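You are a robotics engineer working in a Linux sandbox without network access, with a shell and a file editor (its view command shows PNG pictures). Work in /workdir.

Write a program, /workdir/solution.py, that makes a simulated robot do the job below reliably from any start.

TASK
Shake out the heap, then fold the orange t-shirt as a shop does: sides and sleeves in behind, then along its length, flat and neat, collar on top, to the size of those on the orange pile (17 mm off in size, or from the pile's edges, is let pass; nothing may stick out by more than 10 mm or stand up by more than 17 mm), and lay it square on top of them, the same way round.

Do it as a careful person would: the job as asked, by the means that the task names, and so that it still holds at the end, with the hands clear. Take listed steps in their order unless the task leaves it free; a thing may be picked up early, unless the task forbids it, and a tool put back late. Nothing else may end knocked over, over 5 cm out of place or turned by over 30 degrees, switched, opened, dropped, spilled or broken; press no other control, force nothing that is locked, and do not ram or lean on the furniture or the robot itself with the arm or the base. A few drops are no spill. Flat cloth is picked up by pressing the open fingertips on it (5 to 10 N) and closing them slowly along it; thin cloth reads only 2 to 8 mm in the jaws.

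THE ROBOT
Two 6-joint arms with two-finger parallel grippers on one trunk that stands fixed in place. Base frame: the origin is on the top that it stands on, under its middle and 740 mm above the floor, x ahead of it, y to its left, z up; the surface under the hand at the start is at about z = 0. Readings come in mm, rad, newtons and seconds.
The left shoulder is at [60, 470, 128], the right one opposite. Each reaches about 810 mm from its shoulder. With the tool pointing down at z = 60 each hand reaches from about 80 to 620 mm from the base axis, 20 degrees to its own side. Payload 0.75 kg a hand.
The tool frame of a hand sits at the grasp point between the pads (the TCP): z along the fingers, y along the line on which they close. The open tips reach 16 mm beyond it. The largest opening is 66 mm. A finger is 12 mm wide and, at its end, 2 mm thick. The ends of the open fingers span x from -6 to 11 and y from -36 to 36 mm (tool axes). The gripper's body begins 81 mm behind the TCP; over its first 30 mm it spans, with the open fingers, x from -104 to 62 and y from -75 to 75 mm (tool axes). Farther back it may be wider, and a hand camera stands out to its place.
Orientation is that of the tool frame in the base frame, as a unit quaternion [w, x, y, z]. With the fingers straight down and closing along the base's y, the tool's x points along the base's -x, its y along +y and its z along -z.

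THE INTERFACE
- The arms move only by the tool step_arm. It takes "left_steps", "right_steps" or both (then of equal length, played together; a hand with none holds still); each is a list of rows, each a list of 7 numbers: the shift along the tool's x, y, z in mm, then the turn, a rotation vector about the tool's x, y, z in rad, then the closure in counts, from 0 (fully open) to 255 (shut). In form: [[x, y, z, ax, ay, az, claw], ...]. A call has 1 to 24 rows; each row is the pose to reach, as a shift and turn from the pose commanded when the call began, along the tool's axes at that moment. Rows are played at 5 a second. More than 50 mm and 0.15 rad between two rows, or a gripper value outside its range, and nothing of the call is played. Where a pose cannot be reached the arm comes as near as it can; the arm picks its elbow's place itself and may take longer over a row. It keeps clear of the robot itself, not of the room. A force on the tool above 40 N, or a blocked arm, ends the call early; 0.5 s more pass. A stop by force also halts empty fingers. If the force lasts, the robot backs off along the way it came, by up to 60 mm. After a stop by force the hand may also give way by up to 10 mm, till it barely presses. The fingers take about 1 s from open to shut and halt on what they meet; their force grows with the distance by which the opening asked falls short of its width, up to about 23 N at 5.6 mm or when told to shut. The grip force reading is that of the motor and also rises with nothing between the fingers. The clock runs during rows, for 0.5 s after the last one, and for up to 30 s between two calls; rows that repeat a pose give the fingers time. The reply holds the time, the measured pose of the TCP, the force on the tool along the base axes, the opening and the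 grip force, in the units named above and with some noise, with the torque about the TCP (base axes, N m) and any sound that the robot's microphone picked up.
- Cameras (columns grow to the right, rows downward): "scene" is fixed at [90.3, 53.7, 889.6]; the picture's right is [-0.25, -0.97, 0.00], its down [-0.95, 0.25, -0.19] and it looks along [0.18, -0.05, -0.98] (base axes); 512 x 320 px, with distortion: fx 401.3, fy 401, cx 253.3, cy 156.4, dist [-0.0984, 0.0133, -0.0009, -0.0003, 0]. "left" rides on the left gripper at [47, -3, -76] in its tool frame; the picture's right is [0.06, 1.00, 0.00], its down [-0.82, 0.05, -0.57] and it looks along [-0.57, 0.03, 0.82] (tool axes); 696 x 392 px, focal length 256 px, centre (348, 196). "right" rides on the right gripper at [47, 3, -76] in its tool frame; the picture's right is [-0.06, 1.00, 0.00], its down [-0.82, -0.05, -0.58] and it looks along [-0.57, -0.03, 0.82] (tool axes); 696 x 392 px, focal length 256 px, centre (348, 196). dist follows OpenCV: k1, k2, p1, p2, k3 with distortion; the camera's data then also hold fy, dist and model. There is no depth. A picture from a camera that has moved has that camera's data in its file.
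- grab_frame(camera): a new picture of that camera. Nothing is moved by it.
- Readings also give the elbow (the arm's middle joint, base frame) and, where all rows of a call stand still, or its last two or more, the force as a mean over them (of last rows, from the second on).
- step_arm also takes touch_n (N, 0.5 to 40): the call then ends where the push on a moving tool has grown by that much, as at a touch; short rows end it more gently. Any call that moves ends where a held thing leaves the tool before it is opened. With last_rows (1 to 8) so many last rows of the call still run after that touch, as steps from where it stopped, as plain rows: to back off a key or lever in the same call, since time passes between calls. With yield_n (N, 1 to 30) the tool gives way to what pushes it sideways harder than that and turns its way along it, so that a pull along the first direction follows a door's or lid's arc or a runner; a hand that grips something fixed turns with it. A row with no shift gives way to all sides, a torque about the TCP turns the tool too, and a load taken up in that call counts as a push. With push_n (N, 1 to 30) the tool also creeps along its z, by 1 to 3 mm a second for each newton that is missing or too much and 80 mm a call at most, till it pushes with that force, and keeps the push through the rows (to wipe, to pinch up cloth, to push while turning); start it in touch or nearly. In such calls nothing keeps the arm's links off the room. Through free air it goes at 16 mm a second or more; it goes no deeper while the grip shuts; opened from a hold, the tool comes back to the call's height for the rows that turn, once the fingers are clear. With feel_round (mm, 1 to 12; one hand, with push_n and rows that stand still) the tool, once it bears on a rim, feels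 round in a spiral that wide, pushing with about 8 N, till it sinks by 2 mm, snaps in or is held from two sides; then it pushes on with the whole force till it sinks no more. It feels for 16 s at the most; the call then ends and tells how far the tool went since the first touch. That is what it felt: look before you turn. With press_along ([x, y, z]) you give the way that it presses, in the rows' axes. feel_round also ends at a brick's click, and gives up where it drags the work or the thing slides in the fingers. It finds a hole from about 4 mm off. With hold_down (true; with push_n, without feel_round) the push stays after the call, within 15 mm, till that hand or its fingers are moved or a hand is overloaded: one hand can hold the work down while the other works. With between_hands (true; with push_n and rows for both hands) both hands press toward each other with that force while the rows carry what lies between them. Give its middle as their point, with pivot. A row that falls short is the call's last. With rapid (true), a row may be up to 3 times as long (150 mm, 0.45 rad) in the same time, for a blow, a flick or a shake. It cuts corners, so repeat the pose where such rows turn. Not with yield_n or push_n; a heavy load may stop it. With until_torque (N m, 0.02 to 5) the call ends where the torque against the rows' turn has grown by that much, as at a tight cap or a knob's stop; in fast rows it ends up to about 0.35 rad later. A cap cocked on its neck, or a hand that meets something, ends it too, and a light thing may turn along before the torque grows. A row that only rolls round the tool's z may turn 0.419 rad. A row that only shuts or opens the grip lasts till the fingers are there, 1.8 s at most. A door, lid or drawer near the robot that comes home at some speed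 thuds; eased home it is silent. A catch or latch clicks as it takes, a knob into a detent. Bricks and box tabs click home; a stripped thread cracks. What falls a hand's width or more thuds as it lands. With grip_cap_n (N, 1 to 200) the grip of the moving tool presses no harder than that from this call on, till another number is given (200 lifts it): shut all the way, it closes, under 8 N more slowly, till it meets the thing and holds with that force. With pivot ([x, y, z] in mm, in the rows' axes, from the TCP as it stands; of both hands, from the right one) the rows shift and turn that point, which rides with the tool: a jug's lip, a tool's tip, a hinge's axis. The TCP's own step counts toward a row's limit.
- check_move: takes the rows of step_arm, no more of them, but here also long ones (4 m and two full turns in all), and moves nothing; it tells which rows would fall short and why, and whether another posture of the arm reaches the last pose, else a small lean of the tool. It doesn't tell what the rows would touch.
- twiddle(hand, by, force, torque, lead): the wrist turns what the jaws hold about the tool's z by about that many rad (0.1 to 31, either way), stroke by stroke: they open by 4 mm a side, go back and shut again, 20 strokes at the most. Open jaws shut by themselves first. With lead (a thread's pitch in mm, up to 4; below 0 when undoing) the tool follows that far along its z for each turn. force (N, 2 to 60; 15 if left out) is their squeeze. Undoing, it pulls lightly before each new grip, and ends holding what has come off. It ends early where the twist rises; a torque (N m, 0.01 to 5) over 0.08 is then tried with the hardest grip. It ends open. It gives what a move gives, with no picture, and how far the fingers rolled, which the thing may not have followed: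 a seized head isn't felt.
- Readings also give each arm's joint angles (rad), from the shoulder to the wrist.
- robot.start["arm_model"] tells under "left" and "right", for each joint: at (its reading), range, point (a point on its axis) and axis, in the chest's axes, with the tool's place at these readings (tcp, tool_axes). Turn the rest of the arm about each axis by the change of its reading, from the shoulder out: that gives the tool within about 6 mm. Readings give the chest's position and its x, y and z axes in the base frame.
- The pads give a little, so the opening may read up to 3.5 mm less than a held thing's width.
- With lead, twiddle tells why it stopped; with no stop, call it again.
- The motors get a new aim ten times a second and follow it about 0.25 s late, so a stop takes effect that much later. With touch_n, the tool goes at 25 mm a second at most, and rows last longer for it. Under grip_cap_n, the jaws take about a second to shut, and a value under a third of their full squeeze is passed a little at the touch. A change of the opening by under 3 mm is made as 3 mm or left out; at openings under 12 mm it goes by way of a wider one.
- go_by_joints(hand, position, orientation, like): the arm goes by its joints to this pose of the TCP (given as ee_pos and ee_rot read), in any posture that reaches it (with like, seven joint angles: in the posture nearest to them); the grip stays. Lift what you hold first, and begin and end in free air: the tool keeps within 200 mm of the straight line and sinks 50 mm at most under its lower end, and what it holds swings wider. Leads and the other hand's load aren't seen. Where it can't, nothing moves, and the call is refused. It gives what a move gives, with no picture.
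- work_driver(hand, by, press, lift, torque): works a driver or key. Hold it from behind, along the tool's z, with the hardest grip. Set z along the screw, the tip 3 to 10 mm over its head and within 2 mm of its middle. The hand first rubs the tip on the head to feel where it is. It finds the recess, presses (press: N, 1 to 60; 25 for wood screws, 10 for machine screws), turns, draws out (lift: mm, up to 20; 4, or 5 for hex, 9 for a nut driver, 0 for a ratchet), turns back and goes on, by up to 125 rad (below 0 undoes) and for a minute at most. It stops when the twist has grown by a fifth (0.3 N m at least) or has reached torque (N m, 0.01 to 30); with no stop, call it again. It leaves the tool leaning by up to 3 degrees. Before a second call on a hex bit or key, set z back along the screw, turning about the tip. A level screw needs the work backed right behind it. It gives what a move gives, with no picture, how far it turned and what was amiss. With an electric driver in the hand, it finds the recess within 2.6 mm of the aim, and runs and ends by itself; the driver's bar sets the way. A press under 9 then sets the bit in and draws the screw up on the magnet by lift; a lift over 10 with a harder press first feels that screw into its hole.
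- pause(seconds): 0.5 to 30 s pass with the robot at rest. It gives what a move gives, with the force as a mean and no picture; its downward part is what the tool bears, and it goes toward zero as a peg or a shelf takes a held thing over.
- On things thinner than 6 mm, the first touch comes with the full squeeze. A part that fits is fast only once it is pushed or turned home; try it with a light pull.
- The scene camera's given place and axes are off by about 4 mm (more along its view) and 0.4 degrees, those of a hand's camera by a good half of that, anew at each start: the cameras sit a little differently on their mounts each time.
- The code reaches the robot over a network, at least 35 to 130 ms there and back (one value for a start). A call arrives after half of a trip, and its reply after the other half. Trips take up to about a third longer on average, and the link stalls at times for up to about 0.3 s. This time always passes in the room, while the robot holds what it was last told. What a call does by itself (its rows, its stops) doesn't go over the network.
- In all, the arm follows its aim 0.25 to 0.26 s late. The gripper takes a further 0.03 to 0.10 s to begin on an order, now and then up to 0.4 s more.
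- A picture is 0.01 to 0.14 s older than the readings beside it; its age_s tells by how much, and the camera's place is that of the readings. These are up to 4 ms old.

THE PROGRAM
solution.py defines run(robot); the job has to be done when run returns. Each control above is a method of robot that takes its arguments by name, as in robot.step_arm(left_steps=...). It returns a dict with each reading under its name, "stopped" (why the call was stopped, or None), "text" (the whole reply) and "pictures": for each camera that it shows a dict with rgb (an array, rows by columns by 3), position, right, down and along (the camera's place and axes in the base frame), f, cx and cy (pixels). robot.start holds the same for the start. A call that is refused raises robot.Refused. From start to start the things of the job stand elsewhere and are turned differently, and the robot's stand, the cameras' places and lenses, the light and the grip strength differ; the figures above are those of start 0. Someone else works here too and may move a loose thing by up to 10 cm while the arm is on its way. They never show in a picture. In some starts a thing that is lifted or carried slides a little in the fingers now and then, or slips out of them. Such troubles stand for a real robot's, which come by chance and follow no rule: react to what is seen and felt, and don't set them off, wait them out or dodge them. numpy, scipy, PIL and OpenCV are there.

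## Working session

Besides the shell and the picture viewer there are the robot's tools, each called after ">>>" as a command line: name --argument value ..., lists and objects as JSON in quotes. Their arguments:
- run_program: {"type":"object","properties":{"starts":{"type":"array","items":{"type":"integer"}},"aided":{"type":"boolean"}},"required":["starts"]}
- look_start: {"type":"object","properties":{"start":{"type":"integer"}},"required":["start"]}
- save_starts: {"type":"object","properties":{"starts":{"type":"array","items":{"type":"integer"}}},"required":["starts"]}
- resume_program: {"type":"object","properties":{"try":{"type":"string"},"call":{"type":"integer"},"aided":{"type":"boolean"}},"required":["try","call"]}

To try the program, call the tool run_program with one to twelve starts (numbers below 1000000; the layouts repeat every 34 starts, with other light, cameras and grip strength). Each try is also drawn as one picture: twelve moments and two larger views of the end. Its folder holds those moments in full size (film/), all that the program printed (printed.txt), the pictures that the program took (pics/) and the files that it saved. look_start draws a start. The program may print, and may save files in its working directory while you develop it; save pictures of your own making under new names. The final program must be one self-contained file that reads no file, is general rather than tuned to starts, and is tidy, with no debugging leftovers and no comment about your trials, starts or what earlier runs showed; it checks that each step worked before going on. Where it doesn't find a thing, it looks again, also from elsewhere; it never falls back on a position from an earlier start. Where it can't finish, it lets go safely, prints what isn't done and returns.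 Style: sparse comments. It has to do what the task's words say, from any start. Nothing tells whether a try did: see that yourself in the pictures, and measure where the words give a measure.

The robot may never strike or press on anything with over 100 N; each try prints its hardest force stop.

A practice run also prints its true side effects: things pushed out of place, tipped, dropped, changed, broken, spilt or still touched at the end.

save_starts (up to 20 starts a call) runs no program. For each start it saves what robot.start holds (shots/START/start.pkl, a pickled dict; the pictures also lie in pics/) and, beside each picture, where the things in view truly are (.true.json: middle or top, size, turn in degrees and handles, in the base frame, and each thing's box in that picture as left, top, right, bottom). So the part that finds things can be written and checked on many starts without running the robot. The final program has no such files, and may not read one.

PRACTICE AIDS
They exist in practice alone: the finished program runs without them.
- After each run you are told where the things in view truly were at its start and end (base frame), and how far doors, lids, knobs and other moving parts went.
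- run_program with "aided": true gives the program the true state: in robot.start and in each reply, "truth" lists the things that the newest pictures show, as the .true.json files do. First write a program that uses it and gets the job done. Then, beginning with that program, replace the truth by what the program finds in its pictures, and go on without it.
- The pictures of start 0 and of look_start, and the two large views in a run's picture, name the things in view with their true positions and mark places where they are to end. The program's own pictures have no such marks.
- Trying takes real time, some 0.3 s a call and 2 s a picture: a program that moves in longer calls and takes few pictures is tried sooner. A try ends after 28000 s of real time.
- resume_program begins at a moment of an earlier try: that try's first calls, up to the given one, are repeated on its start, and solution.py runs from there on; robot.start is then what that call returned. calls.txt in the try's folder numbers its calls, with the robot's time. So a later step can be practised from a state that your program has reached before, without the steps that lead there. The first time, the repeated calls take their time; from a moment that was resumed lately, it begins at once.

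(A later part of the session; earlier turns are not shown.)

```bash
cd /workdir; ls; wc -l g/*; cat g/a_core.py
```

```text
g
pics
runs
shots
solution.py
src
start0
tools
view
  223 g/a_core.py
  159 g/b_see.py
  140 g/c_find.py
  146 g/d_plan.py
  157 g/e_hands.py
  514 g/f_job.py
   68 g/z_debug.py
    2 g/z_variants.txt
 1409 total
"""Shakes out a t-shirt, folds it as a shop does and lays it on the pile. Lengths in mm, angles in rad."""
import contextlib
import itertools
import math
import re

import cv2
import numpy as np
from scipy.spatial.transform import Rotation

HANDS = ("left", "right")
SIDE = {"left": 1, "right": -1}
SHOULDER = {"left": np.array([60.0, 470.0, 128.0]), "right": np.array([60.0, -470.0, 128.0])}
MAST_TOP = np.array([-140.0, 0.0, 680.0])
X, Y = np.eye(2)
DOWN = np.diag([-1.0, 1.0, -1.0])
OPEN, SHUT = 0, 255
TIP = 16.0
EYE = np.array([47.0, 0.0, -92.0])
# The gripper and wrist as balls, in tool axes from the fingertips.
BALLS = np.array([(0, 57, -112), (0, -57, -112), (-80, 0, -120), (-80, 0, -152), (40, 0, -100), (0, 0, -120), (0, 0, -170), (0, 0, -216)], float)
RADII = np.array([24, 24, 29, 30, 24, 40, 40, 42], float)

# Landmarks of the flat shirt as (from the hem, from the centre line).
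HEM, ARMPIT, CUFF_LOW, CUFF, SEAM, COLLAR, NAPE = np.array(
    [(0, 154), (250, 150), (238, 180), (305, 232), (385, 150), (430, 58), (414, 0)], float)
# Length and width of a folded shirt, of the pile's outline without the collar's points, and of the board under it.
FOLDED, PILE, BOARD = np.array([(229, 189), (219, 187), (280, 230)], float)
PILE_TOP = 50.0
# The size folded to, and how far from the fold a folded shirt turns when it is towed by that.
LENGTH, WIDTH, AXLE = 225.0, 181.0, 155.0


class Failed(Exception):
    pass


def vec(*a):
    return np.array(a, float)


def xyz(p, z):
    return vec(p[0], p[1], z)


def norm(v):
    return np.linalg.norm(v, axis=-1)


def unit(v):
    return v / max(norm(v), 1e-9)


def wrap(a):
    return (a + math.pi) % (2 * math.pi) - math.pi


def heading(a):
    return np.stack([np.cos(a), np.sin(a)], -1)


def angle_of(v):
    return np.arctan2(v[..., 1], v[..., 0])


def left_of(u):
    return np.stack([-u[..., 1], u[..., 0]], -1)


def turned(v, angle):
    return math.cos(angle) * v + math.sin(angle) * left_of(v)


def counts(width):
    return SHUT * (1 - width / 66)


def spin(axes, *angles):
    return Rotation.from_euler(axes, np.stack(np.broadcast_arrays(*angles), -1)).as_matrix()


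def tool(yaw, pitch=0.0):
    """Tool axes facing `yaw`, jaws closing across it, the fingers swung forward by `pitch`."""
    return spin("ZY", yaw, -pitch) @ DOWN


def edge_tool(yaw, facing, lean, pitch=0.0):
    """Jaws closing along `yaw`, the fingers leaning that way; facing +1 faces to the right of it."""
    return spin("ZY", yaw, -lean) @ tool(-facing * math.pi / 2, pitch)


def swung(R, toward, angle):
    """The tool axes R with the fingers swung toward a level direction."""
    return Rotation.from_rotvec(angle * vec(toward[1], -toward[0], 0)).as_matrix() @ R


def turn_between(a, b):
    return Rotation.from_matrix(a.T @ b).as_rotvec()


class Frame:
    """Table axes: v points along `yaw`, u to the left of it."""

    def __init__(self, origin, yaw):
        self.origin, self.yaw = np.asarray(origin, float), yaw
        self.v = heading(yaw)
        self.u = left_of(self.v)

    def at(self, s, t):
        return self.origin + np.multiply.outer(s, self.u) + np.multiply.outer(t, self.v)

    def of(self, p):
        return (p - self.origin) @ self.u, (p - self.origin) @ self.v

    def moved(self, s, t=0.0, turn=0.0):
        return Frame(self.origin + np.asarray(s)[..., None] * self.u + np.asarray(t)[..., None] * self.v, self.yaw + turn)

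    def ways(self, ways):
        """Fingertips and tool axes given in this frame's axes, in the base's."""
        tips, R, cost = ways
        Q = spin("ZY", self.yaw, 0)[..., None, :, :]
        return (Q @ tips[..., None])[..., 0] + (self.origin @ np.eye(2, 3))[..., None, :], Q @ R, cost

    def towed(self, turn, pull=0.0):
        """The frame of a folded shirt whose fold is swung round and then drawn along."""
        return self.moved(AXLE, 0, turn).moved(-AXLE - pull)


class Pose:
    """Where the fingertips are, the tool's axes and the closure."""

    def __init__(self, tip, R, grip=SHUT):
        self.tip, self.R, self.grip = np.array(tip, float), np.array(R, float), grip

    def but(self, by=(0, 0, 0), grip=None):
        return Pose(self.tip + by, self.R, self.grip if grip is None else grip)

    def toward(self, other, t):
        R = self.R @ Rotation.from_rotvec(t * turn_between(self.R, other.R)).as_matrix()
        return Pose(self.tip + t * (other.tip - self.tip), R, self.grip + t * (other.grip - self.grip))

    @property
    def tcp(self):
        return self.tip - TIP * self.R[:, 2]


class Arms:
    """Base-frame motion on top of step_arm. When mirrored, left and right swap in all that is read and sent."""

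    def __init__(self, robot):
        self.robot, self.now = robot, robot.start
        self.flip, self.name = vec(1, 1, 1), {h: h for h in HANDS}
        self.cmd = {h: self.measured(h, OPEN if self.opening(h) > 30 else SHUT) for h in HANDS}

    def mirror(self):
        m = vec(1, -1, 1)
        other = dict(zip(HANDS, HANDS[::-1]))
        self.flip, self.name = self.flip * m, {h: self.name[other[h]] for h in HANDS}
        self.cmd = {other[h]: Pose(P.tip * m, P.R * np.outer(m, m), P.grip) for h, P in self.cmd.items()}

    def read(self, h, what):
        return np.array(self.now[f"{self.name[h]}_{what}"], float)

    def measured(self, h, grip=SHUT):
        R = Rotation.from_quat(np.roll(self.read(h, "ee_rot"), -1)).as_matrix() * np.outer(self.flip, self.flip)
        return Pose(self.read(h, "ee_pos") * self.flip + TIP * R[:, 2], R, grip)

    def tip(self, h):
        return self.measured(h).tip

    def force(self, h):
        return self.read(h, "force") * self.flip

    def opening(self, h):
        return float(self.read(h, "opening"))

    def picture(self, camera):
        camera = self.name.get(camera, camera)
        cam = dict(self.robot.grab_frame(camera=camera)["pictures"][camera])
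        return {**cam, **{k: np.array(cam[k], float) * self.flip for k in ("position", "right", "down", "along")}}

    def rows(self, legs, step, turn):
        """Cuts legs ({hand: Pose}, with an optional least row count "n") into rows."""
        hands = [h for h in HANDS if any(h in leg for leg in legs)]
        at, rows = {h: self.cmd[h] for h in hands}, []
        for leg in legs:
            to = {h: leg.get(h, at[h]) for h in hands}
            n = max([leg.get("n", 1)] + [math.ceil(max(
                norm(to[h].tcp - at[h].tcp) / step, norm(turn_between(at[h].R, to[h].R)) / turn) - 1e-6) for h in hands])
            rows += [{h: at[h].toward(to[h], (k + 1) / n) for h in hands} for k in range(n)]
            at = to
        return rows

    def go(self, *legs, **options):
        """Plays the legs; False if the arms were stopped or fell short."""
        step, turn = (135, 0.4) if options.get("rapid") else (44, 0.135)
        rows = [{h: within_reach(h, P) for h, P in row.items()} for row in self.rows(legs, step, turn)]
        rows = self.rows(rows, step + 4, turn + 0.01)
        return all(self.play(rows[k:k + 24], **options) for k in range(0, len(rows), 24))

    def play(self, rows, **options):
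        steps = {}
        for h in rows[0]:
            c = self.cmd[h]
            steps[self.name[h] + "_steps"] = [
                [*map(float, c.R.T @ (r[h].tcp - c.tcp) * self.flip),
                 *map(float, turn_between(c.R, r[h].R) * self.flip * self.flip[1]), int(round(r[h].grip))] for r in rows]
        way = options.get("press_along", vec(0, 0, 1))
        if "press_along" in options:
            options["press_along"] = [float(v) for v in way * self.flip]
        self.now = self.robot.step_arm(**steps, **options)
        stopped, text = self.now["stopped"], self.now["text"]
        short = [int(k) for k in re.findall(r"out of reach[^\n]*?row (\d+)", text)]
        for h in rows[0]:
            last = rows[min(short) - 1 if short else -1][h]
            if stopped or self.name[h] + " hand out of reach" in text:
                last = self.measured(h, last.grip)
            elif "push_n" in options:
                down = last.R @ way
                last = last.but(by=down * (self.tip(h)[2] - 9 - last.tip[2]) / down[2])
            self.cmd[h] = last
        trace(self, rows, options)  # DEBUG
        return not (stopped or short)
```

```bash
cd /workdir; cat g/f_job.py
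```

```text
def line_sites(hem, seam, u):
    return {"right": Site(hem, u, pitch=0.1, width=50, skew=0.2), "left": Site(seam, -u, pitch=0.1, width=50, skew=0.2)}


def flap_sites(hem, cuff, v):
    return {"right": Site(hem, -v, 1), "left": Site(cuff, -v, -1)}


def hem_sites(far, near, u):
    return {"right": Site(far, u, 1, -0.3, width=48, lean=0.1), "left": Site(near, u, -1, -0.3, width=48, lean=0.1)}


def fold_site(F, facing, z=0.0):
    return Site(F.origin, F.u, facing, width=56, lean=0.3, z=z)


class Job(Hands):
    """The steps of the task. Left and right are swapped if need be, so that the pile always lies to the right."""

    def overhead(self, h, point):
        """A picture from the hand's camera, held over a point with the fingers swung out of its view."""
        yaw, pitch, z = (a.ravel() for a in np.meshgrid(np.arange(-2.4, 1.3, 0.3), (-0.8, -0.6, -0.4), (380, 420, 460)))
        R = tool(yaw * SIDE[h], pitch)
        tips = np.column_stack([np.tile(point, (len(z), 1)), z]) - R @ EYE
        P = self.room.best({h: (tips, R, 40 * (pitch + 0.8) + 0.1 * (460 - z) + 4 * abs(yaw + 0.9))}, via=())[h].but(grip=OPEN)
        self.travel({h: P}, {h: P, "n": 2})
        return Picture(self.picture(h))

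    def survey(self):
        self.park()
        pictures = [Picture(self.picture("scene"))]
        pile = spot_pile(pictures)
        for x, h in itertools.product((120, 330), HANDS):
            if not pile:
                pictures.append(self.overhead(h, vec(x, 230 * SIDE[h])))
                self.park()
                pile = spot_pile(pictures)
        if seen(pile, "the pile").origin[1] > 0:
            self.mirror()
            pile = Frame(pile.origin * (1, -1), -pile.yaw)
        self.scene = Picture(self.picture("scene"))
        self.room.limit, self.room.wall = find_limit(self.scene) or find_limit(self.overhead("left", vec(420, 150))) or (560, True)
        self.find_pile(pile)
        log("room", self.room.limit, self.room.wall, "mirrored", self.flip[1] < 0)  # DEBUG

    def find_pile(self, guess):
        """Finds the pile from above with a hand's camera and, where it shows, in the scene camera's picture."""
        above = self.overhead("right", guess.origin)
        pile = seen(spot_pile([above]), "the pile")
        if self.room.pile:
            pile = fit_pile(above, Frame(pile.origin, guess.yaw + wrap(4 * (pile.yaw - guess.yaw)) / 4))[0]
        else:
            pile = toward_collar(above, fit_pile(above, pile)[0])
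        self.room.pile, self.from_above = pile, (guess.origin, pile)
        self.park()
        fitted, share = fit_pile(Picture(self.picture("scene")), pile)
        if share > 0.5 and norm(fitted.origin - pile.origin) < 60:
            self.room.pile = fitted
        log("pile hand", pile.origin.round(), round(pile.yaw, 3), "scene", fitted.origin.round(), round(fitted.yaw, 3), round(share, 2))  # DEBUG

    def cost(self, F, cloth, *pairs, weight=1.0):
        """How badly the frames F suit cloth at these (s, t) and these pairs of ways, given in their axes."""
        room, total = self.room, 0
        for s, t in cloth:
            P = F.at(s, t)
            total += 0.5 * (15 - room.free(P)).clip(0) + 0.5 * (12 - room.off_board(P)).clip(0)
            total += 10 * (1 - np.mean([self.scene.at(P + by, 0, "seen") for by in (30 * X, -30 * X, 30 * Y, -30 * Y)], 0))
        for pair in pairs:
            ways = {h: w.ways(3, 5) if isinstance(w, Site) else w for h, w in pair.items()}
            total += weight * room.strain(ways, F, via=()).min((-1, -2))
        return total

    def plan(self):
        """Chooses where the shirt is laid down after each of its three hangs."""
        def across(lean, *tips):
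            return {h: leanings(vec(*tip), swung(tool(-SIDE[h] * math.pi / 2, 0.3), X, lean)) for h, tip in zip(HANDS, tips)}

        far_half = [HEM, CUFF, SEAM, COLLAR]
        line = line_sites(vec(91, 0), vec(91, 412), Y)
        self.shaken_at = self.room.place(lambda F: self.cost(
            F, [(105, 20), (160, 90), (40, 90), (0, -10)], across(0, (248, 230, 160), (248, -230, 160)),
            {"right": Site(vec(60, 95), heading(0.34), 1)}) + 0.15 * self.cost(F, [(-176, 140), (-200, 250)]), vec(215, -47), 0.35)
        self.spread_at = self.room.place(lambda F: self.cost(
            F, far_half + [COLLAR * (1, -1), CUFF * (1, -1), HEM * (1, -1), (100, -154), (-25, 0), (-25, 91), (125, 140), (125, 0), (345, -255)], line,
            across(0, (-250, 330, 14), (-143, -30, 20))) + self.cost(
            F, [], across(0.9, (270, 300, 470), (270, 0, 450)), weight=0.12), vec(300, -45), 0)
        self.folded_at = self.room.place(lambda F: self.cost(
            F, far_half + [(s, -92) for s in (-30, 100, 415, 450)] + [(-10, 0), (-15, 130)], flap_sites(vec(154, 17), CUFF[::-1], X),
            hem_sites(vec(73, 0), vec(-73, 0), Y), across(0.4, (-92, 430, 12), (-92, -15, 12))) + self.cost(
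            F, [], across(0.6, (245, 400, 350), (245, 15, 350)), line, weight=0.2) + 0.5 * np.min(
            [self.drag_cost(F, drag) for drag in (110, 190)], 0), vec(290, -75), 0)

    def drag_cost(self, F, drag):
        def hem(s, z):
            return {h: leanings(vec(-73 * SIDE[h], s - drag, z), edge_tool(math.pi / 2, -SIDE[h], 0, -0.3), 0.3) for h in HANDS}

        return self.cost(F, [(170 - drag, t) for t in (-92, 0, 92)], hem(335, 30)) + self.cost(F, [], hem(90, 150), weight=0.5)

    def look(self, z=4.0, hands=HANDS):
        """The map and outline of the shirt; a hand's camera adds what the scene camera cannot show."""
        self.park(hands)
        view = Map([Picture(self.picture("scene"))], z, self.room.pile)
        outline = view.outline(vec(280, 60), 460)
        for h in hands[::-1]:
            if outline is None:
                hidden = vec(330, 150 * SIDE[h])[None]
            else:
                hidden = outline[~np.all([view.shows(outline + 9 * d) for d in (X, Y, -X, -Y)], 0)]
            if outline is None or (len(hidden) > 25 and len(hands) == 2):
                point = hidden[len(hidden) // 2]
                h = "left" if point[1] > 0 else "right"
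                log("    hidden", point.round())  # DEBUG
                view.add(self.overhead(h, np.minimum(point, (self.room.limit - 110, 999))), point)
                outline = view.outline(vec(280, 60), 460)
        return view, seen(outline, "the shirt")

    def farthest_out(self, F, t, *stations):
        """The hands' distance from the frame's axis, cut down to what the wall or the table's end allows."""
        end = min(self.room.limit + (-35 if self.room.wall else 25), 630)
        return min(t, *((end - F.at(s, 0)[0]) / F.v[0] for s in stations))

    def shake_out(self):
        """Lifts the heap by its farthest ends, shakes it and lays it down; the left hand keeps its end."""
        view, outline = self.look(8)
        tag("heap")  # DEBUG
        ends, sites = sorted(farthest_ends(outline), key=lambda p: -p[1]), {}
        for h, p, q in zip(HANDS, ends, ends[::-1]):
            middle = corner(view, p)
            inward = unit(unit(middle - p) + unit(q - p))
            sites[h] = Site(middle - 18 * inward, inward, pitch=0.3, depth=18, skew=0.7)
        self.grab(view, sites, 70)
        F = self.shaken_at

        def pair(centre, apart, z):
            return {h: self.aim(h, xyz(centre + SIDE[h] * apart / 2 * F.u, z), tool(F.yaw - 1.5 * SIDE[h], 0.6)) for h in HANDS}

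        middle, top = np.mean(ends, 0), F.at(34, 103)
        forward = np.clip(200 - middle[0], 0, 150) * X
        self.move({h: self.aim(h, self.cmd[h].tip + xyz(forward, 60), self.cmd[h].R) for h in HANDS},
                  pair((middle + forward + top) / 2, max(300, norm(ends[0] - ends[1])), 260), pair(top, 400, 400), pair(top, 460, 410))
        self.shake((0, 0, -70), (0, 0, 0), (0, 0, -70))
        self.move(*[pair(F.at(0, t), 460, z) for t, z in ((-15, 350), (-5, 315), (136, 216), (248, 160))])
        self.holding.discard("right")
        self.move({"right": self.cmd["right"].but(grip=OPEN, by=xyz(-3 * F.u, 3))})

    def spread(self):
        """Takes the hem's corner under the held cuff, shakes the shirt between the two and lays it out flat."""
        view, outline = self.look(hands=("right",))
        tag("dropped")  # DEBUG
        s, t = self.shaken_at.of(outline)
        tip = outline[np.argmax(0.5 * s - t)]
        n = turned(unit(corner(view, tip, 60) - tip), math.pi / 4)
        hem, out = seen(view.edge(tip - 45 * left_of(n) + 30 * n, -n, 30, 70), "the hem")
        side = seen(view.rim(hem - 14 * out, -left_of(out), 90), "the hem's corner")
        self.grab(view, {"right": Site(side + 14 * out + 16 * left_of(out), -out, 1)}, 40)
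        F = self.spread_at

        def hang(s, hem, cuff, lean=0.0, pitch=0.3, apart=312):
            span = math.sqrt(apart**2 - norm(vec(*hem) - cuff) ** 2)
            return {"right": self.aim("right", xyz(F.at(s, hem[0]), hem[1]), swung(edge_tool(F.yaw + math.pi / 2, 1, 0.5 + pitch), F.v, lean)),
                    "left": self.aim("left", xyz(F.at(s + span, cuff[0]), cuff[1]), swung(tool(F.yaw - math.pi / 2, pitch), F.v, lean))}

        self.move(hang(0, (-60, 220), (60, 260), apart=295), hang(-45, (20, 505), (20, 419), pitch=0.5))
        self.shake(*[xyz(k * 50 * F.v, -10) for k in (-1, 1, -1, 1)], *[(0, 0, z) for z in (0, -90, 0, -90)])
        far, tilt = self.farthest_out(F, 270, 0, 305), 0.3
        z, rise = 425 + 150 * tilt, 312 * math.sin(0.27 - tilt)
        self.move(hang(0, (far, z), (far, z + rise), 0.5), *[
            hang(0, (far - (far + 143) * k**0.85, (z - 20) * (1 - k) + 14), (far - (far + 235) * k**0.85, (z - 20 + rise) * (1 - k) + 14),
                 0.5 * (1 - k), 0.3 * (1 - k), 312 - 8 * k) for k in np.linspace(0.1, 1, 7)])
        self.release({"right": -F.u, "left": unit(F.u - 0.5 * F.v)}, 26)

    def flat_shirt(self, guess):
        """Looks at the shirt laid out. Gives its map, outline, a frame on its far side and the collar's far point."""
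        view, outline = self.look()
        F, fit = fit_shirt(view, guess)
        tag("flat")  # DEBUG
        log("fit", round(fit, 2), F.origin.round(), round(F.yaw, 2))  # DEBUG
        if fit < 0.55:
            raise Failed("the shirt does not lie spread out")
        side, out = seen(view.edge(F.at(120, 100), F.v, 85, 110), "the shirt's side")
        G = Frame(side, angle_of(out))
        return view, outline, G, collar_point(outline, G, -103)

    def turn_over(self, view, G, collar):
        """Lifts the shirt by the line of the first fold and lays it on its other face, the side and sleeve on top."""
        inside = -G.of(collar)[1]
        t = 48 - inside if 94 < inside < 112 else -55
        hem, seam = (seen(view.rim(G.at(s, t), k * G.u, 220), "the shirt's end") for s, k in ((0, -1), (180, 1)))
        log("line", round(t), "collar", round(inside), "length", round(norm(hem - seam)))  # DEBUG
        self.grab(view, line_sites(hem, seam, G.u), 40)
        F, apart = self.folded_at, self.stretch(415)

        def line(s, t, z, lean):
            return {h: self.aim(h, xyz(F.at(s + apart * (h == "left"), t), z), swung(tool(F.yaw - SIDE[h] * math.pi / 2, 0.3), F.v, lean))
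                    for h in HANDS}

        self.move(line(-10, 60, 400, 0))
        self.shake((0, 0, -70), (0, 0, 0), (0, 0, -70))
        far = self.farthest_out(F, 245, 0, 400)
        self.move(line(15, far - 5, 370, 0.3), line(15, far, 335, 0.3),
                  *[line(15, far - (far + 77) * k**0.85, 320 * (1 - k) + 26, 0.3 + 0.2 * k) for k in np.linspace(0.1, 1, 6)])
        self.settle({h: xyz(self.cmd[h].tip[:2] - 15 * F.v, 9) for h in HANDS})
        self.release({h: SIDE[h] * F.u for h in HANDS}, 34)

    def first_fold(self):
        """Turns the shirt over until it lies face down with its near side folded in."""
        view, outline, G, collar = self.flat_shirt(self.spread_at)
        face_up = neckline(view, collar, G) > 0.02
        log("neckline", round(neckline(view, collar, G), 4))  # DEBUG
        for _ in range(4):
            self.turn_over(view, G, collar)
            view, outline, G, collar = self.flat_shirt(self.folded_at)
            # The sleeve folded in may hide the neckline, so what showed before the turn counts as well.
            face_up = not face_up or neckline(view, collar, G) > 0.025
            log("neckline", round(neckline(view, collar, G), 4))  # DEBUG
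            if not face_up:
                return view, outline
        raise Failed("the shirt does not come to lie face down")

    def second_fold(self, view, outline):
        """Folds the far side and sleeve in. Gives a frame on the middle line of the strip."""
        near, out = seen(view.edge(self.folded_at.at(205, -30), -self.folded_at.v, 160, 130), "the first fold")
        F = Frame(near, angle_of(-out))
        cuff = outline[np.argmax(F.of(outline)[1])]
        hem = seen(view.edge(F.at(-100, 190), -F.u, 30, 170), "the hem")
        side = seen(view.edge(hem[0] + 60 * F.u, F.v, 45, 130), "the shirt's side")
        cuff = seen(view.rim(cuff - VAR["cuff"] * F.u - 60 * F.v, F.v, 80), "the cuff")
        sites = flap_sites(meet(hem, side) + 17 * F.u, cuff - 2 * F.v, F.v)
        log("hem corner", round(F.of(sites["right"].edge)[1]), "cuff", round(F.of(cuff)[1]))  # DEBUG
        grips = self.grab(view, sites, 25)
        starts, ends = {h: edge - depth * F.v for h, (edge, depth) in grips.items()}, {}
        for h, taken_up in (("right", 26), ("left", 36)):
            ends[h] = grips[h][0] - (2 * (F.of(sites[h].edge)[1] - WIDTH) - taken_up) * F.v

        def arc(h, a):
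            z = 16 + 10 * a / math.pi + 0.8 * (norm(ends[h] - starts[h]) / 2 - 10) * math.sin(a)
            return self.aim(h, xyz(starts[h] + (ends[h] - starts[h]) * (1 - math.cos(a)) / 2, z),
                            edge_tool(F.yaw + math.pi, -SIDE[h], 0.15 - 0.7 * a / math.pi, 0.1))

        self.move(*[{h: arc(h, a) for h in HANDS} for a in np.linspace(0.13, 0.93, 7) * math.pi])
        self.settle({"right": xyz(ends["right"], 12), "left": xyz(ends["left"], 22)})
        self.release({h: -F.v for h in HANDS}, 32, 30)
        return Frame(F.at(0, WIDTH / 2), F.yaw)

    def measure(self, F, half, z):
        """Looks at the folded shirt round F. Gives its map, a frame in the middle of the end away from the collar, its length and width."""
        view, outline = self.look(z)
        far, near = (seen(view.edge(F.origin, k * F.v, half, 150), "a side of the shirt") for k in (1, -1))
        middle = (far[0] + near[0]) / 2, unit(far[1] - near[1])
        end = seen(view.edge(middle[0], -left_of(middle[1]), 60, 300), "the end of the shirt")
        F = Frame(meet(end, middle), angle_of(middle[1]))
        return view, F, F.of(outline)[0].max(), (far[0] - near[0]) @ F.v

    def corners(self, view, F, s, way, inset):
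        """The points, `inset` from the far and the near side, of the end that lies the given way from `s`."""
        sides = (seen(view.edge(F.at(s, 0), k * F.v, 25, 150), "a side of the shirt")[0] - k * inset * F.v for k in (1, -1))
< truncated lines 259-263 >
...F, 150, 7)
        tag("strip")  # DEBUG
        log("strip", round(length), round(width))  # DEBUG
        drag = min(range(90, 251, 20), key=lambda d: self.drag_cost(Frame(F.origin[None], vec(F.yaw)), d)[0])
        sites = hem_sites(*self.corners(view, F, 45, -1, 19), F.u)
        held = {h: F.of(edge - self.offset[h]) for h, (edge, _) in self.grab(view, sites).items()}

        def hem_at(G, s, z, lean):
            return {h: self.aim(h, xyz(G.at(s + held[h][0], held[h][1] - SIDE[h]) + self.offset[h], z),
                                edge_tool(G.yaw + math.pi / 2, -SIDE[h], lean, -0.3)) for h in HANDS}

        back = 105 - drag
        self.move(hem_at(F, min(back + 60, 30), 110, 0.2), hem_at(F, back, 180, 0.2), hem_at(F, back - 15, 150, 0.2))
        G = follow(view, Map([Picture(self.picture("scene"))], 7), F.moved(length), F.moved(length - drag)).moved(-length)
        tag("dragged")  # DEBUG
        log("drag", drag, "moved", np.round(F.of(G.at(length, 0))) - (length, 0), round(G.yaw - F.yaw, 3))  # DEBUG
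        fold = length - LENGTH
        flap = fold - VAR["roll"]
        self.move(hem_at(G, fold - 60, 150, 0.1), *[
            hem_at(G, fold + flap * math.sin(a), 34 + (flap - 12) * math.cos(a), -0.5 * math.sin(a)) for a in (0, 0.35, 0.7, 1.05, 1.35)])
        self.settle({h: P.tip for h, P in hem_at(G, fold + flap, 30, 0).items()})
        self.release({h: G.u for h in HANDS}, 34, 36)
        return G.moved(length - LENGTH / 2)

    def shoulder_sites(self, far, near, u):
        """The grips at the two shoulders, shared out so that the hands do not cross on their way to the pile."""
        hands = HANDS if self.room.pile.u[1] > 0 else HANDS[::-1]
        return {h: Site(p, -u, facing, 0.45, width=VAR["width"], lean=VAR["lean"], skew=0.2, scoop=VAR["scoop"])
                for h, p, facing in zip(hands, (far, near), (1, -1))}

    def tow(self, view, F, turn, pull, turn_on, z=0.0):
        """Takes the folded shirt by the middle of its fold, swings that round, draws it along and swings it on."""
        bend = F.towed(turn, pull)
        path = [F.towed(k * turn) for k in (0.25, 0.5, 0.75, 1)] + [bend.towed(k * turn_on) for k in (0, 0.25, 0.5, 0.75, 1)]
        site = min((fold_site(F, facing, z) for facing in (1, -1)), key=lambda site: sum(
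            self.room.strain({"right": fold_site(G, site.facing, z).ways()}).min() for G in (F, *path[1::2], path[-1])))
        if view is None:
            self.offset.update(self.sight(self.room.best({"right": fold_site(path[-1], site.facing, z).ways()})))
        edge, depth = self.grab(view, {"right": site}, 22)["right"]
        (s, t), R = F.of(edge - self.offset["right"]), self.cmd["right"].R
        legs = [{"right": self.aim("right", xyz(G.at(s + depth, t) + self.offset["right"], z + 22), spin("ZY", G.yaw - F.yaw, 0) @ R)} for G in path]
        self.move(*legs)
        self.settle({"right": xyz(legs[-1]["right"].tip, z + 12)})
        snap(self, "towed", "right")  # DEBUG
        self.release({"right": -path[-1].u}, 44, 30)
        return path[-1]

    def bring_round(self, F):
        """Tows the folded shirt to where both hands reach its shoulders. Gives a frame in its middle."""
        turn, pull, turn_on = (a.ravel() for a in np.meshgrid(np.arange(-1.6, 1.7, 0.2), np.arange(0, 200, 30), np.arange(-1.2, 1.3, 0.3)))
        effort = 10 * (abs(turn) + abs(turn_on)) + 0.06 * pull
        sites = self.shoulder_sites(vec(70, 210), vec(-70, 210), Y)
        lifted = {h: leanings(xyz(s.edge - 110 * Y, 270), edge_tool(-math.pi / 2, s.facing, 0, 0.45), 0.3, 0.9) for h, s in sites.items()}
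        corners, hand = [(s, t) for s in (-15, 110, 220) for t in (-92, 92)] + [(-30, 0)], {"right": leanings(vec(0, 20, 20), tool(0))}
        for _ in range(3):
            view, F, length, width = self.measure(F, 60, 15)
            tag("stack")  # DEBUG
            bend = F.towed(turn, pull)
            end = bend.towed(turn_on)
            cost = self.cost(end, corners, sites) + self.cost(end, [], lifted, weight=0.5)
            cost += (effort > 0.1) * (25 + effort + 0.5 * sum(self.cost(G, corners, hand) for G in (F.towed(turn / 2), bend, end)))
            k = cost.argmin()
            log("stack", round(length), round(width), F.origin.round(), round(F.yaw, 2), "tow", round(turn[k], 1), pull[k], round(turn_on[k], 1), "cost", round(cost[k]), "to", end.origin[k].round())  # DEBUG
            if effort[k] < 0.1:
                break
            F = self.tow(view, F, turn[k], pull[k], turn_on[k]).moved(length / 2)
        else:
            return F
        return F.moved(length / 2)

    def sight(self, poses):
        """Holds the empty hands over these poses at the pile; gives by how much each hand's camera sees it shifted."""
        pile = self.room.pile
        self.hover({h: P.but(grip=OPEN) for h, P in poses.items()}, 34)
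        shifts = {}
        for h, P in poses.items():
            near = pile.at(*np.clip(pile.of(P.tip[:2]), -PILE[::-1] / 2, PILE[::-1] / 2))
            shifts[h] = fit_pile(Picture(self.picture(h)), pile, near)[0].at(*pile.of(near)) - near
        self.rise(poses)
        log("    sight", {h: (poses[h].tip.round().tolist(), shifts[h].round().tolist()) for h in poses})  # DEBUG
        return shifts

    def landing(self, facings):
        """Finds a frame to lay the shirt down in, as near its place on the pile as both hands get, and tries it empty.

        Gives the frame, the poses in which the laying begins and ends, and each hand's offset there."""
        room, ends, starts = self.room, {}, {}
        skew, pitch, lean = (a.ravel() for a in np.meshgrid((-0.2, 0, 0.2), np.arange(0.25, 1.1, 0.2), (0, 0.3, 0.55, 0.8)))
        for h, k in facings.items():
            ends[h] = (np.tile((-70 * k, 186, PILE_TOP + 12), (len(skew), 1)), edge_tool(skew - math.pi / 2, -k, lean, pitch),
                       20 * abs(skew) + 15 * abs(pitch - 0.45) + 20 * abs(lean - VAR["lay"]))
            starts[h] = leanings(vec(-70 * k, 0, 245), edge_tool(-math.pi / 2, -k, 0.2, 0.45), 0.15, 1.5, 10)
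        turn, pull = (a.ravel() for a in np.meshgrid(np.linspace(-0.9, 0.9, 13), np.arange(0, 241, 20)))
        frames, via = self.place(LENGTH).towed(turn, -pull), [(0, 0, 40)]
        cost = room.strain(ends, frames, via).min((-1, -2)) + room.strain(starts, frames, ()).min((-1, -2))
        cost += 0.5 * room.strain({h: (tips + (0, 50, 15), R, 0 * c) for h, (tips, R, c) in ends.items()}, frames, ()).min((-1, -2))
        effort = 0.15 * pull + 40 * abs(turn)
        cost += (effort > 0.1) * (45 + effort + sum((10 - room.free(frames.at(215, t))).clip(0) for t in (-92, 0, 92)))
        for _ in range(4):
            k = cost.argmin()
            log("landing short", round(turn[k], 2), pull[k], "cost", round(cost[k]))  # DEBUG
            F = Frame(frames.origin[k], frames.yaw[k])
            first, last = (room.best({h: F.ways(w) for h, w in ways.items()}, via=by) for ways, by in ((starts, ()), (ends, via)))
            try:
                return F, first, last, self.sight(last)
            except Failed:
                self.rise(HANDS)
                cost[effort <= effort[k] + 4] = np.inf
        raise Failed("the hands do not reach the pile together")

    def place(self, length):
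        """The frame of a folded shirt that lies square on the pile."""
        return Frame(self.room.pile.at(0, 5 - length / 2), self.room.pile.yaw - math.pi / 2)

    def transfer(self, F):
        """Lifts the folded shirt by shoulders and hem together and lays it face up on the pile. Gives its frame there and its length."""
        self.find_pile(self.room.pile)
        G, first, last, shifts = self.landing({h: s.facing for h, s in self.shoulder_sites(X, X, Y).items()})
        view, F, length, width = self.measure(F, 60, 15)
        tag("ready")  # DEBUG
        sites = self.shoulder_sites(*self.corners(view, F, length - 75, 1, VAR["inset"]), F.u)
        log("ready", round(length), round(width), [np.round(F.of(s.edge)).tolist() for s in sites.values()])  # DEBUG
        grips = self.grab(view, sites, 45)
        held = {h: F.of(edge - depth * F.u - self.offset[h]) for h, (edge, depth) in grips.items()}
        hang, G = np.mean([s for s, _ in held.values()]), G.moved((LENGTH - length) / 2)
        self.move(*[{h: self.aim(h, xyz(P.tip[:2] - s * F.u, z), P.R) for h, P in self.cmd.items()} for s, z in ((40, 130), (110, hang + 85))])
        snap(self, "lifted")  # DEBUG
        start, end = (self.room.surface(G.at(s, 0)) for s in (20, hang))

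        def laying(k, z):
            return {h: self.aim(h, xyz(G.at(s - (hang + VAR["run"]) * (1 - k**0.8), -t - np.sign(t)) + shifts[h], z),
                                first[h].toward(last[h], k).R) for h, (s, t) in held.items()}

        self.move(*self.swing(self.cmd, laying(0.4, hang + 85)), laying(0, hang + 80))
        snap(self, "hung", *HANDS)  # DEBUG
        self.move(laying(0, start + hang + 8))
        self.settle({h: self.cmd[h].tip for h in HANDS})
        self.laid = True
        self.move(*[laying(k, (start + hang) * (1 - k) + (end + 20) * k) for k in np.linspace(0.06, 0.96, 10)])
        self.settle({h: P.tip for h, P in laying(1, end + 12).items()})
        snap(self, "landed", *HANDS)  # DEBUG
        self.release({h: G.u for h in HANDS}, VAR["open"], 60)
        return G, length, width

    def swing(self, start, end):
        """Legs that carry and turn the two hands together, as if they held a stick."""
        (a, p), (b, q) = (((P["left"].tip + P["right"].tip) / 2, (P["left"].tip - P["right"].tip)[:2] / 2) for P in (start, end))
        turn, legs = wrap(angle_of(q) - angle_of(p)), []
        for k in (0.2, 0.4, 0.6, 0.8):
            half = unit(turned(p, k * turn)) * (norm(p) + k * (norm(q) - norm(p)))
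            legs.append({h: self.aim(h, a + k * (b - a) + SIDE[h] * xyz(half, 0), start[h].toward(end[h], k).R) for h in HANDS})
        return legs + [end]

    def inspect(self):
        """Looks at the pile from above. Gives the outline of all that lies there, as if it were seen by the scene camera."""
        self.park()
        snap(self, "laid")  # DEBUG
        point, pile = self.from_above
        picture = self.overhead("right", point)
        outline = seen(Map([picture], PILE_TOP + 12).outline(pile.origin, 380), "the pile")
        seen_at = outline
        for _ in range(3):
            outline = picture.lifted(seen_at, PILE_TOP + 12, self.room.surface(self.room.pile.at(*pile.of(outline)))[:, None] + 12)
        return self.room.pile.at(*pile.of(outline))

    def nudge(self, point, inward, by):
        """Pushes an edge that stands out over the pile inward with the open fingers; False if the hand has no room for it."""
        tips, R, cost = Site(point, inward, depth=-8, z=PILE_TOP - 4, skew=0.2).ways()
        ways = {"right": (np.concatenate([tips, tips]), np.concatenate([R, R * (-1, -1, 1)]), np.concatenate([cost, cost + 3]))}
        via = [xyz(by * inward, 0), xyz(-14 * inward, 0), xyz(-14 * inward, 60)]
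        if self.room.strain(ways, via=via).min() > 35:
            return False
        pose = self.room.best(ways, via=via)["right"].but(grip=OPEN)
        self.hover({"right": pose.but(by=xyz(-14 * inward, 0))}, 50)
        pile = self.room.pile
        shift = fit_pile(Picture(self.picture("right")), pile, point)[0].at(*pile.of(point)) - point
        log("nudge", np.round(pile.of(point)), round(by), "shift", shift.round())  # DEBUG
        for s in (-14, by):
            tip = pose.tip + xyz(shift + s * inward, 0)
            self.move({"right": Pose(tip, pose.R, OPEN), "n": 3})
            self.settle({"right": tip})
        self.picture("right")  # DEBUG
        self.move({"right": self.cmd["right"].but(by=xyz(-16 * inward, 10))})
        self.rise(["right"])
        return True

    def square_up(self, F, length, width):
        """Tows the shirt home if it was laid short, then pats in what stands out. Gives how far anything still does."""
        pile, home = self.room.pile, self.place(length)
        outline = self.inspect()
        if norm(F.origin - home.origin) > 8:
            G = fit_overhang(outline, pile, F, length, width)
            log("overhang", np.round(F.of(G.origin)), round(G.yaw - F.yaw, 2))  # DEBUG
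            away = G.at(AXLE, 0) - home.at(AXLE, 0)
            turn = np.clip(wrap(angle_of(away) - angle_of(G.u)), -0.3, 0.3) * (norm(away) > 25)
            self.tow(None, G, turn, max(away @ turned(G.u, turn), 0), wrap(home.yaw - G.yaw - turn), PILE_TOP)
            outline = self.inspect()
        for attempt in range(VAR["nudges"] + 1):
            ways = (pile.u, pile.v, -pile.u, -pile.v)
            over = np.array([(outline - pile.at(0, 5)) @ d - size / 2 for d, size in zip(ways, (*FOLDED[::-1],) * 2)])
            most = over.max(1)
            log("over", most.round())  # DEBUG
            by = np.minimum(most, (most - np.roll(most, 2)) / 2 + 2)
            k = by.argmax()
            if most.max() < 8 or by[k] < 6 or attempt == VAR["nudges"]:
                break
            along = np.clip(np.mean((outline[over[k] > most[k] - 6] - pile.origin) @ left_of(ways[k])), -50, 50)
            middle = pile.at(0, 5) + (FOLDED[1 - k % 2] / 2 + most[k]) * ways[k]
            if not any(self.nudge(middle + a * left_of(ways[k]), -ways[k], by[k]) for a in (along, 0, -60, 60)):
                break
            outline = self.inspect()
        self.park()
        snap(self, "end")  # DEBUG
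        return most.max()

    def put_down(self):
        """Lowers whatever the hands hold, lets go of it and clears them away."""
        hands, self.holding = [h for h in self.holding if self.opening(h) >= 1.2], set()
        low = {h: self.aim(h, xyz(self.cmd[h].tip, min(self.cmd[h].tip[2], 95)), self.cmd[h].R) for h in hands}
        if low:
            self.go(self.room.apart(low))
        self.go({**{h: self.cmd[h].but(grip=OPEN) for h in HANDS}, "n": 3})
        self.rise(HANDS)
        with contextlib.suppress(Failed):
            self.park()


def run(robot):
    job = Job(robot)
    begin(robot, job)  # DEBUG
    try:
        job.survey()
        job.plan()
    except Failed as trouble:
        print(f"Nothing is done: {trouble}.")
        return
    for _ in range(VAR["rounds"]):
        try:
            job.shake_out()
            job.spread()
            strip = job.second_fold(*job.first_fold())
            job.square_up(*job.transfer(job.bring_round(job.third_fold(strip))))
            return
        except (Failed, robot.Refused) as trouble:
            print(f"Trouble: {trouble}.")
            log("TROUBLE", trouble)  # DEBUG
            job.put_down()
            if job.now["time"] > 100:  # DEBUG
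                break  # DEBUG
            if job.laid:
                break
    print("Not done: the shirt does not lie neatly folded on the pile.")
```

```bash
cd /workdir; sed -n 252,268p g/f_job.py; cat g/e_hands.py
```

```text
        end = seen(view.edge(middle[0], -left_of(middle[1]), 60, 300), "the end of the shirt")
        F = Frame(meet(end, middle), angle_of(middle[1]))
        return view, F, F.of(outline)[0].max(), (far[0] - near[0]) @ F.v

    def corners(self, view, F, s, way, inset):
        """The points, `inset` from the far and the near side, of the end that lies the given way from `s`."""
        sides = (seen(view.edge(F.at(s, 0), k * F.v, 25, 150), "a side of the shirt")[0] - k * inset * F.v for k in (1, -1))
        return [seen(view.rim(p, way * F.u, 110), "a corner of the shirt") for p in sides]

    def third_fold(self, F):
        """Draws the strip within reach by its hem and folds that up to the shoulders."""
        view, F, length, width = self.measure(F, 150, 7)
        tag("strip")  # DEBUG
        log("strip", round(length), round(width))  # DEBUG
        drag = min(range(90, 251, 20), key=lambda d: self.drag_cost(Frame(F.origin[None], vec(F.yaw)), d)[0])
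        sites = hem_sites(*self.corners(view, F, 45, -1, 19), F.u)
        held = {h: F.of(edge - self.offset[h]) for h, (edge, _) in self.grab(view, sites).items()}


def seen(found, what):
    if found is None:
        raise Failed(f"{what} is not to be seen")
    return found


class Hands(Arms):
    """Takes hold of cloth, carries it and lets it go."""

    def __init__(self, robot):
        super().__init__(robot)
        self.room, self.holding, self.laid = Room(), set(), False
        self.aim = self.room.aim
        # Where each hand's readings put a point, less where the scene camera puts it.
        self.offset = {h: vec(0, 0) for h in HANDS}

    def move(self, *legs, **options):
        """Plays the legs; where an arm falls short, it goes on with those that follow."""
        legs = [self.room.apart(leg) for leg in legs]

        def distance(leg):
            return max(norm(self.tip(h) - leg[h].tip) for h in HANDS if h in leg)

        for attempt in range(3):
            arrived = self.go(*legs, **options)
            if any(self.opening(h) < 1.2 for h in self.holding):
                raise Failed("the shirt slipped out of a hand")
            if arrived or distance(legs[-1]) < 15:
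                return
            if attempt and self.now["stopped"]:
                break
            legs = legs[np.argmin([distance(leg) for leg in legs]) + 1:] or legs[-1:]
        if distance(legs[-1]) > 30:
            raise Failed("an arm did not get where it should")

    def travel(self, poses, *then):
        """Goes through free air, round the front of the mast and the way that the wrists can roll."""
        n = 1 + int(max(norm(P.tip - self.cmd[h].tip) for h, P in poses.items()) / 180)
        legs = [{} for _ in range(2 * n - 1)]
        for h, P in poses.items():
            start, M = self.cmd[h], self.cmd[h].toward(P, 0.5)
            tip = np.maximum(M.tip, (170, -999, 190)) if norm(P.tip - start.tip) > 250 else M.tip
            rolls = [wrap(angle_of(Q.R[:, 1]) - math.pi / 2 - angle_of(Q.tip - SHOULDER[h])) for Q in (start, P)]
            R = M.R if abs(rolls[0] - rolls[1]) < 2.6 else tool(angle_of(tip - SHOULDER[h]) + np.mean(rolls))
            M = self.room.clear(h, Pose(tip, R, P.grip))
            for k, leg in enumerate(legs, 1):
                leg[h] = self.room.clear(h, start.toward(M, k / n) if k < n else M.toward(P, k / n - 1))
        self.move(*legs, poses, *then)

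    def park(self, hands=HANDS):
        poses = {h: Pose((300, 530 * SIDE[h], 250), tool(-0.9 * SIDE[h]), OPEN) for h in hands}
        poses = {h: P for h, P in poses.items() if norm(self.cmd[h].tip - P.tip) > 5}
        if poses:
            self.travel(poses)

    def settle(self, tips):
        """Brings the fingertips as they are read to these places."""
        self.move({**{h: self.cmd[h].but(by=np.clip(p - self.tip(h), -30, 30)) for h, p in tips.items()}, "n": 2})

    def hover(self, poses, height=24):
        legs = [{h: P.but(by=(0, 0, z)) for h, P in poses.items()} for z in (height + 20, height)]
        if any(norm(self.cmd[h].tip - P.tip) > 90 for h, P in poses.items()):
            self.travel({h: self.aim(h, P.tip + (0, 0, 110), P.R, P.grip) for h, P in poses.items()}, *legs)
        else:
            self.move(*legs)
        # A press leaves the arm's aim at an unknown height, so take it anew from the readings.
        for h in poses:
            self.cmd[h] = self.cmd[h].but(by=(0, 0, self.tip(h)[2] - 3 - self.cmd[h].tip[2]))

    def locate(self, h, view, site, first):
        """Where the hand's own camera puts the site's edge point."""
        close = Map([Picture(self.picture(h))], min(view.z, 6))
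        if first:
            self.offset[h] = shift_between(view, close, site.edge, self.offset[h])
        edge, n = site.edge + self.offset[h], site.inward
        rim = close.edge(edge + 22 * n, -n, 8, 60)
        log("    align", h, np.round(self.offset[h]), "rim", rim and round((rim[0] - edge) @ n, 1))  # DEBUG
        return rim[0] if rim and abs((rim[0] - edge) @ n) < (6 if first else 30) else edge

    def press_and_shut(self, poses, force, scoops):
        """Presses the open fingertips down at these poses and shuts them slowly along what they rest on."""
        options, above = {"push_n": force}, {}
        for h, P in poses.items():
            up = P.R[:, 2] / P.R[2, 2]
            if len(poses) == 1:
                up, options["press_along"] = vec(0, 0, 1), -self.cmd[h].R[2]
            above[h] = P.but(by=13 * up + xyz(np.clip(self.cmd[h].tip - self.tip(h), -6, 6), 0))
        legs = [{**above, "n": 2}, {**above, "n": 6}]
        for k in range(1, 10):
            t = min(k / 7, 1)
            legs.append({h: P.but(by=t * xyz(scoops[h], -33 * (1 - P.grip / SHUT) * abs(P.R[2, 1])) + 0.8 * (-1) ** k * P.R[:, 0],
                                  grip=P.grip + t * (SHUT - P.grip)) for h, P in above.items()})
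        if not self.go(*legs, **options):
            self.go({**{h: self.cmd[h].but(grip=SHUT, by=(0, 0, -6)) for h in poses}, "n": 2})

    def grab(self, view, sites, lift=30):
        """Grips at the sites and lifts. Gives, by hand, the edge point beside the tips and how far inside it they shut."""
        todo, grips = dict(sites), {}
        for attempt in range(3):
            poses = {h: P.but(grip=counts(todo[h].width)) for h, P in self.room.best({h: s.ways() for h, s in todo.items()}).items()}
            self.hover({h: P.but(by=xyz(self.offset[h], 0)) for h, P in poses.items()})
            edges = {h: self.locate(h, view, s, attempt == 0) if view else s.edge + self.offset[h] for h, s in todo.items()}
            self.press_and_shut({h: P.but(by=xyz(edges[h] - todo[h].edge, 0)) for h, P in poses.items()}, 5 + attempt,
                                {h: s.scoop * s.inward for h, s in todo.items()})
            for h, s in todo.items():
                depth = (self.tip(h)[:2] - edges[h]) @ s.inward
                grips[h] = self.tip(h)[:2] - depth * s.inward, depth
            self.go({h: within_reach(h, Pose(xyz(self.cmd[h].tip, s.z + lift), self.cmd[h].R)) for h, s in todo.items()})
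            for h in todo:  # DEBUG
                self.picture(h)  # DEBUG
                log("GRIP", h, "op", self.opening(h), "in", round(grips[h][1]), "side", round((grips[h][0] - edges[h]) @ left_of(todo[h].inward)))  # DEBUG
            self.holding |= {h for h in todo if self.opening(h) >= 1.2}
            todo = {h: s for h, s in todo.items() if h not in self.holding}
            if not todo:
                return grips
            for s in todo.values():
                s.width, s.depth, s.lean = min(s.width + 6, 64), s.depth + 4, (0.3, 0.0, 0.0)[attempt]
        raise Failed("the fingers did not get the cloth")

    def release(self, outward, width=32, back=32):
        """Opens the jaws, the lower finger staying where it is, and draws them out level."""
        self.holding -= set(outward)
        opened = {h: self.cmd[h].but(grip=counts(width), by=xyz(3 * d, 0) + 0.4 * width * self.cmd[h].R[2, 1] * self.cmd[h].R[:, 1])
                  for h, d in outward.items()}
        clear = {}
        for h, P in opened.items():
            tip = P.tip + xyz(back * outward[h], 10)
            if self.room.off_board(tip[:2]) < 22:
                tip[2] = max(tip[2], 45)
            clear[h] = self.aim(h, tip, P.R, P.grip)
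        self.go({**opened, "n": 2}, self.room.apart({**clear, "n": 3}))
        self.rise(outward)

    def rise(self, hands):
        up = {}
        for h in hands:
            P = self.cmd[h]
            out = (P.tip - SHOULDER[h])[:2]
            up[h] = self.aim(h, P.tip + xyz(unit(out) * np.clip(170 - norm(out), 0, 50), 90), P.R, P.grip)
        self.go(self.room.apart(up))

    def shake(self, *shifts):
        top = {h: self.cmd[h] for h in HANDS}
        self.move(*[{h: P.but(by=by) for h, P in top.items()} for by in (*shifts, (0, 0, 0), (0, 0, 0))], rapid=True)

    def stretch(self, limit):
        """Draws the hands apart until the cloth between them pulls; gives their distance as commanded."""
        for step in range(6):
            span = (self.tip("left") - self.tip("right")) * (1, 1, 0)
            pull = (self.force("right") - self.force("left")) @ unit(span) / 2
            log("    stretch", round(norm(span)), round(pull, 1))  # DEBUG
            if (pull > 4.5 and step) or norm(span) > limit:
                break
            self.move({h: self.cmd[h].but(by=SIDE[h] * (10 if norm(span) < limit - 50 else 5) * unit(span)) for h in HANDS})
        return norm((self.cmd["left"].tip - self.cmd["right"].tip)[:2])
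```

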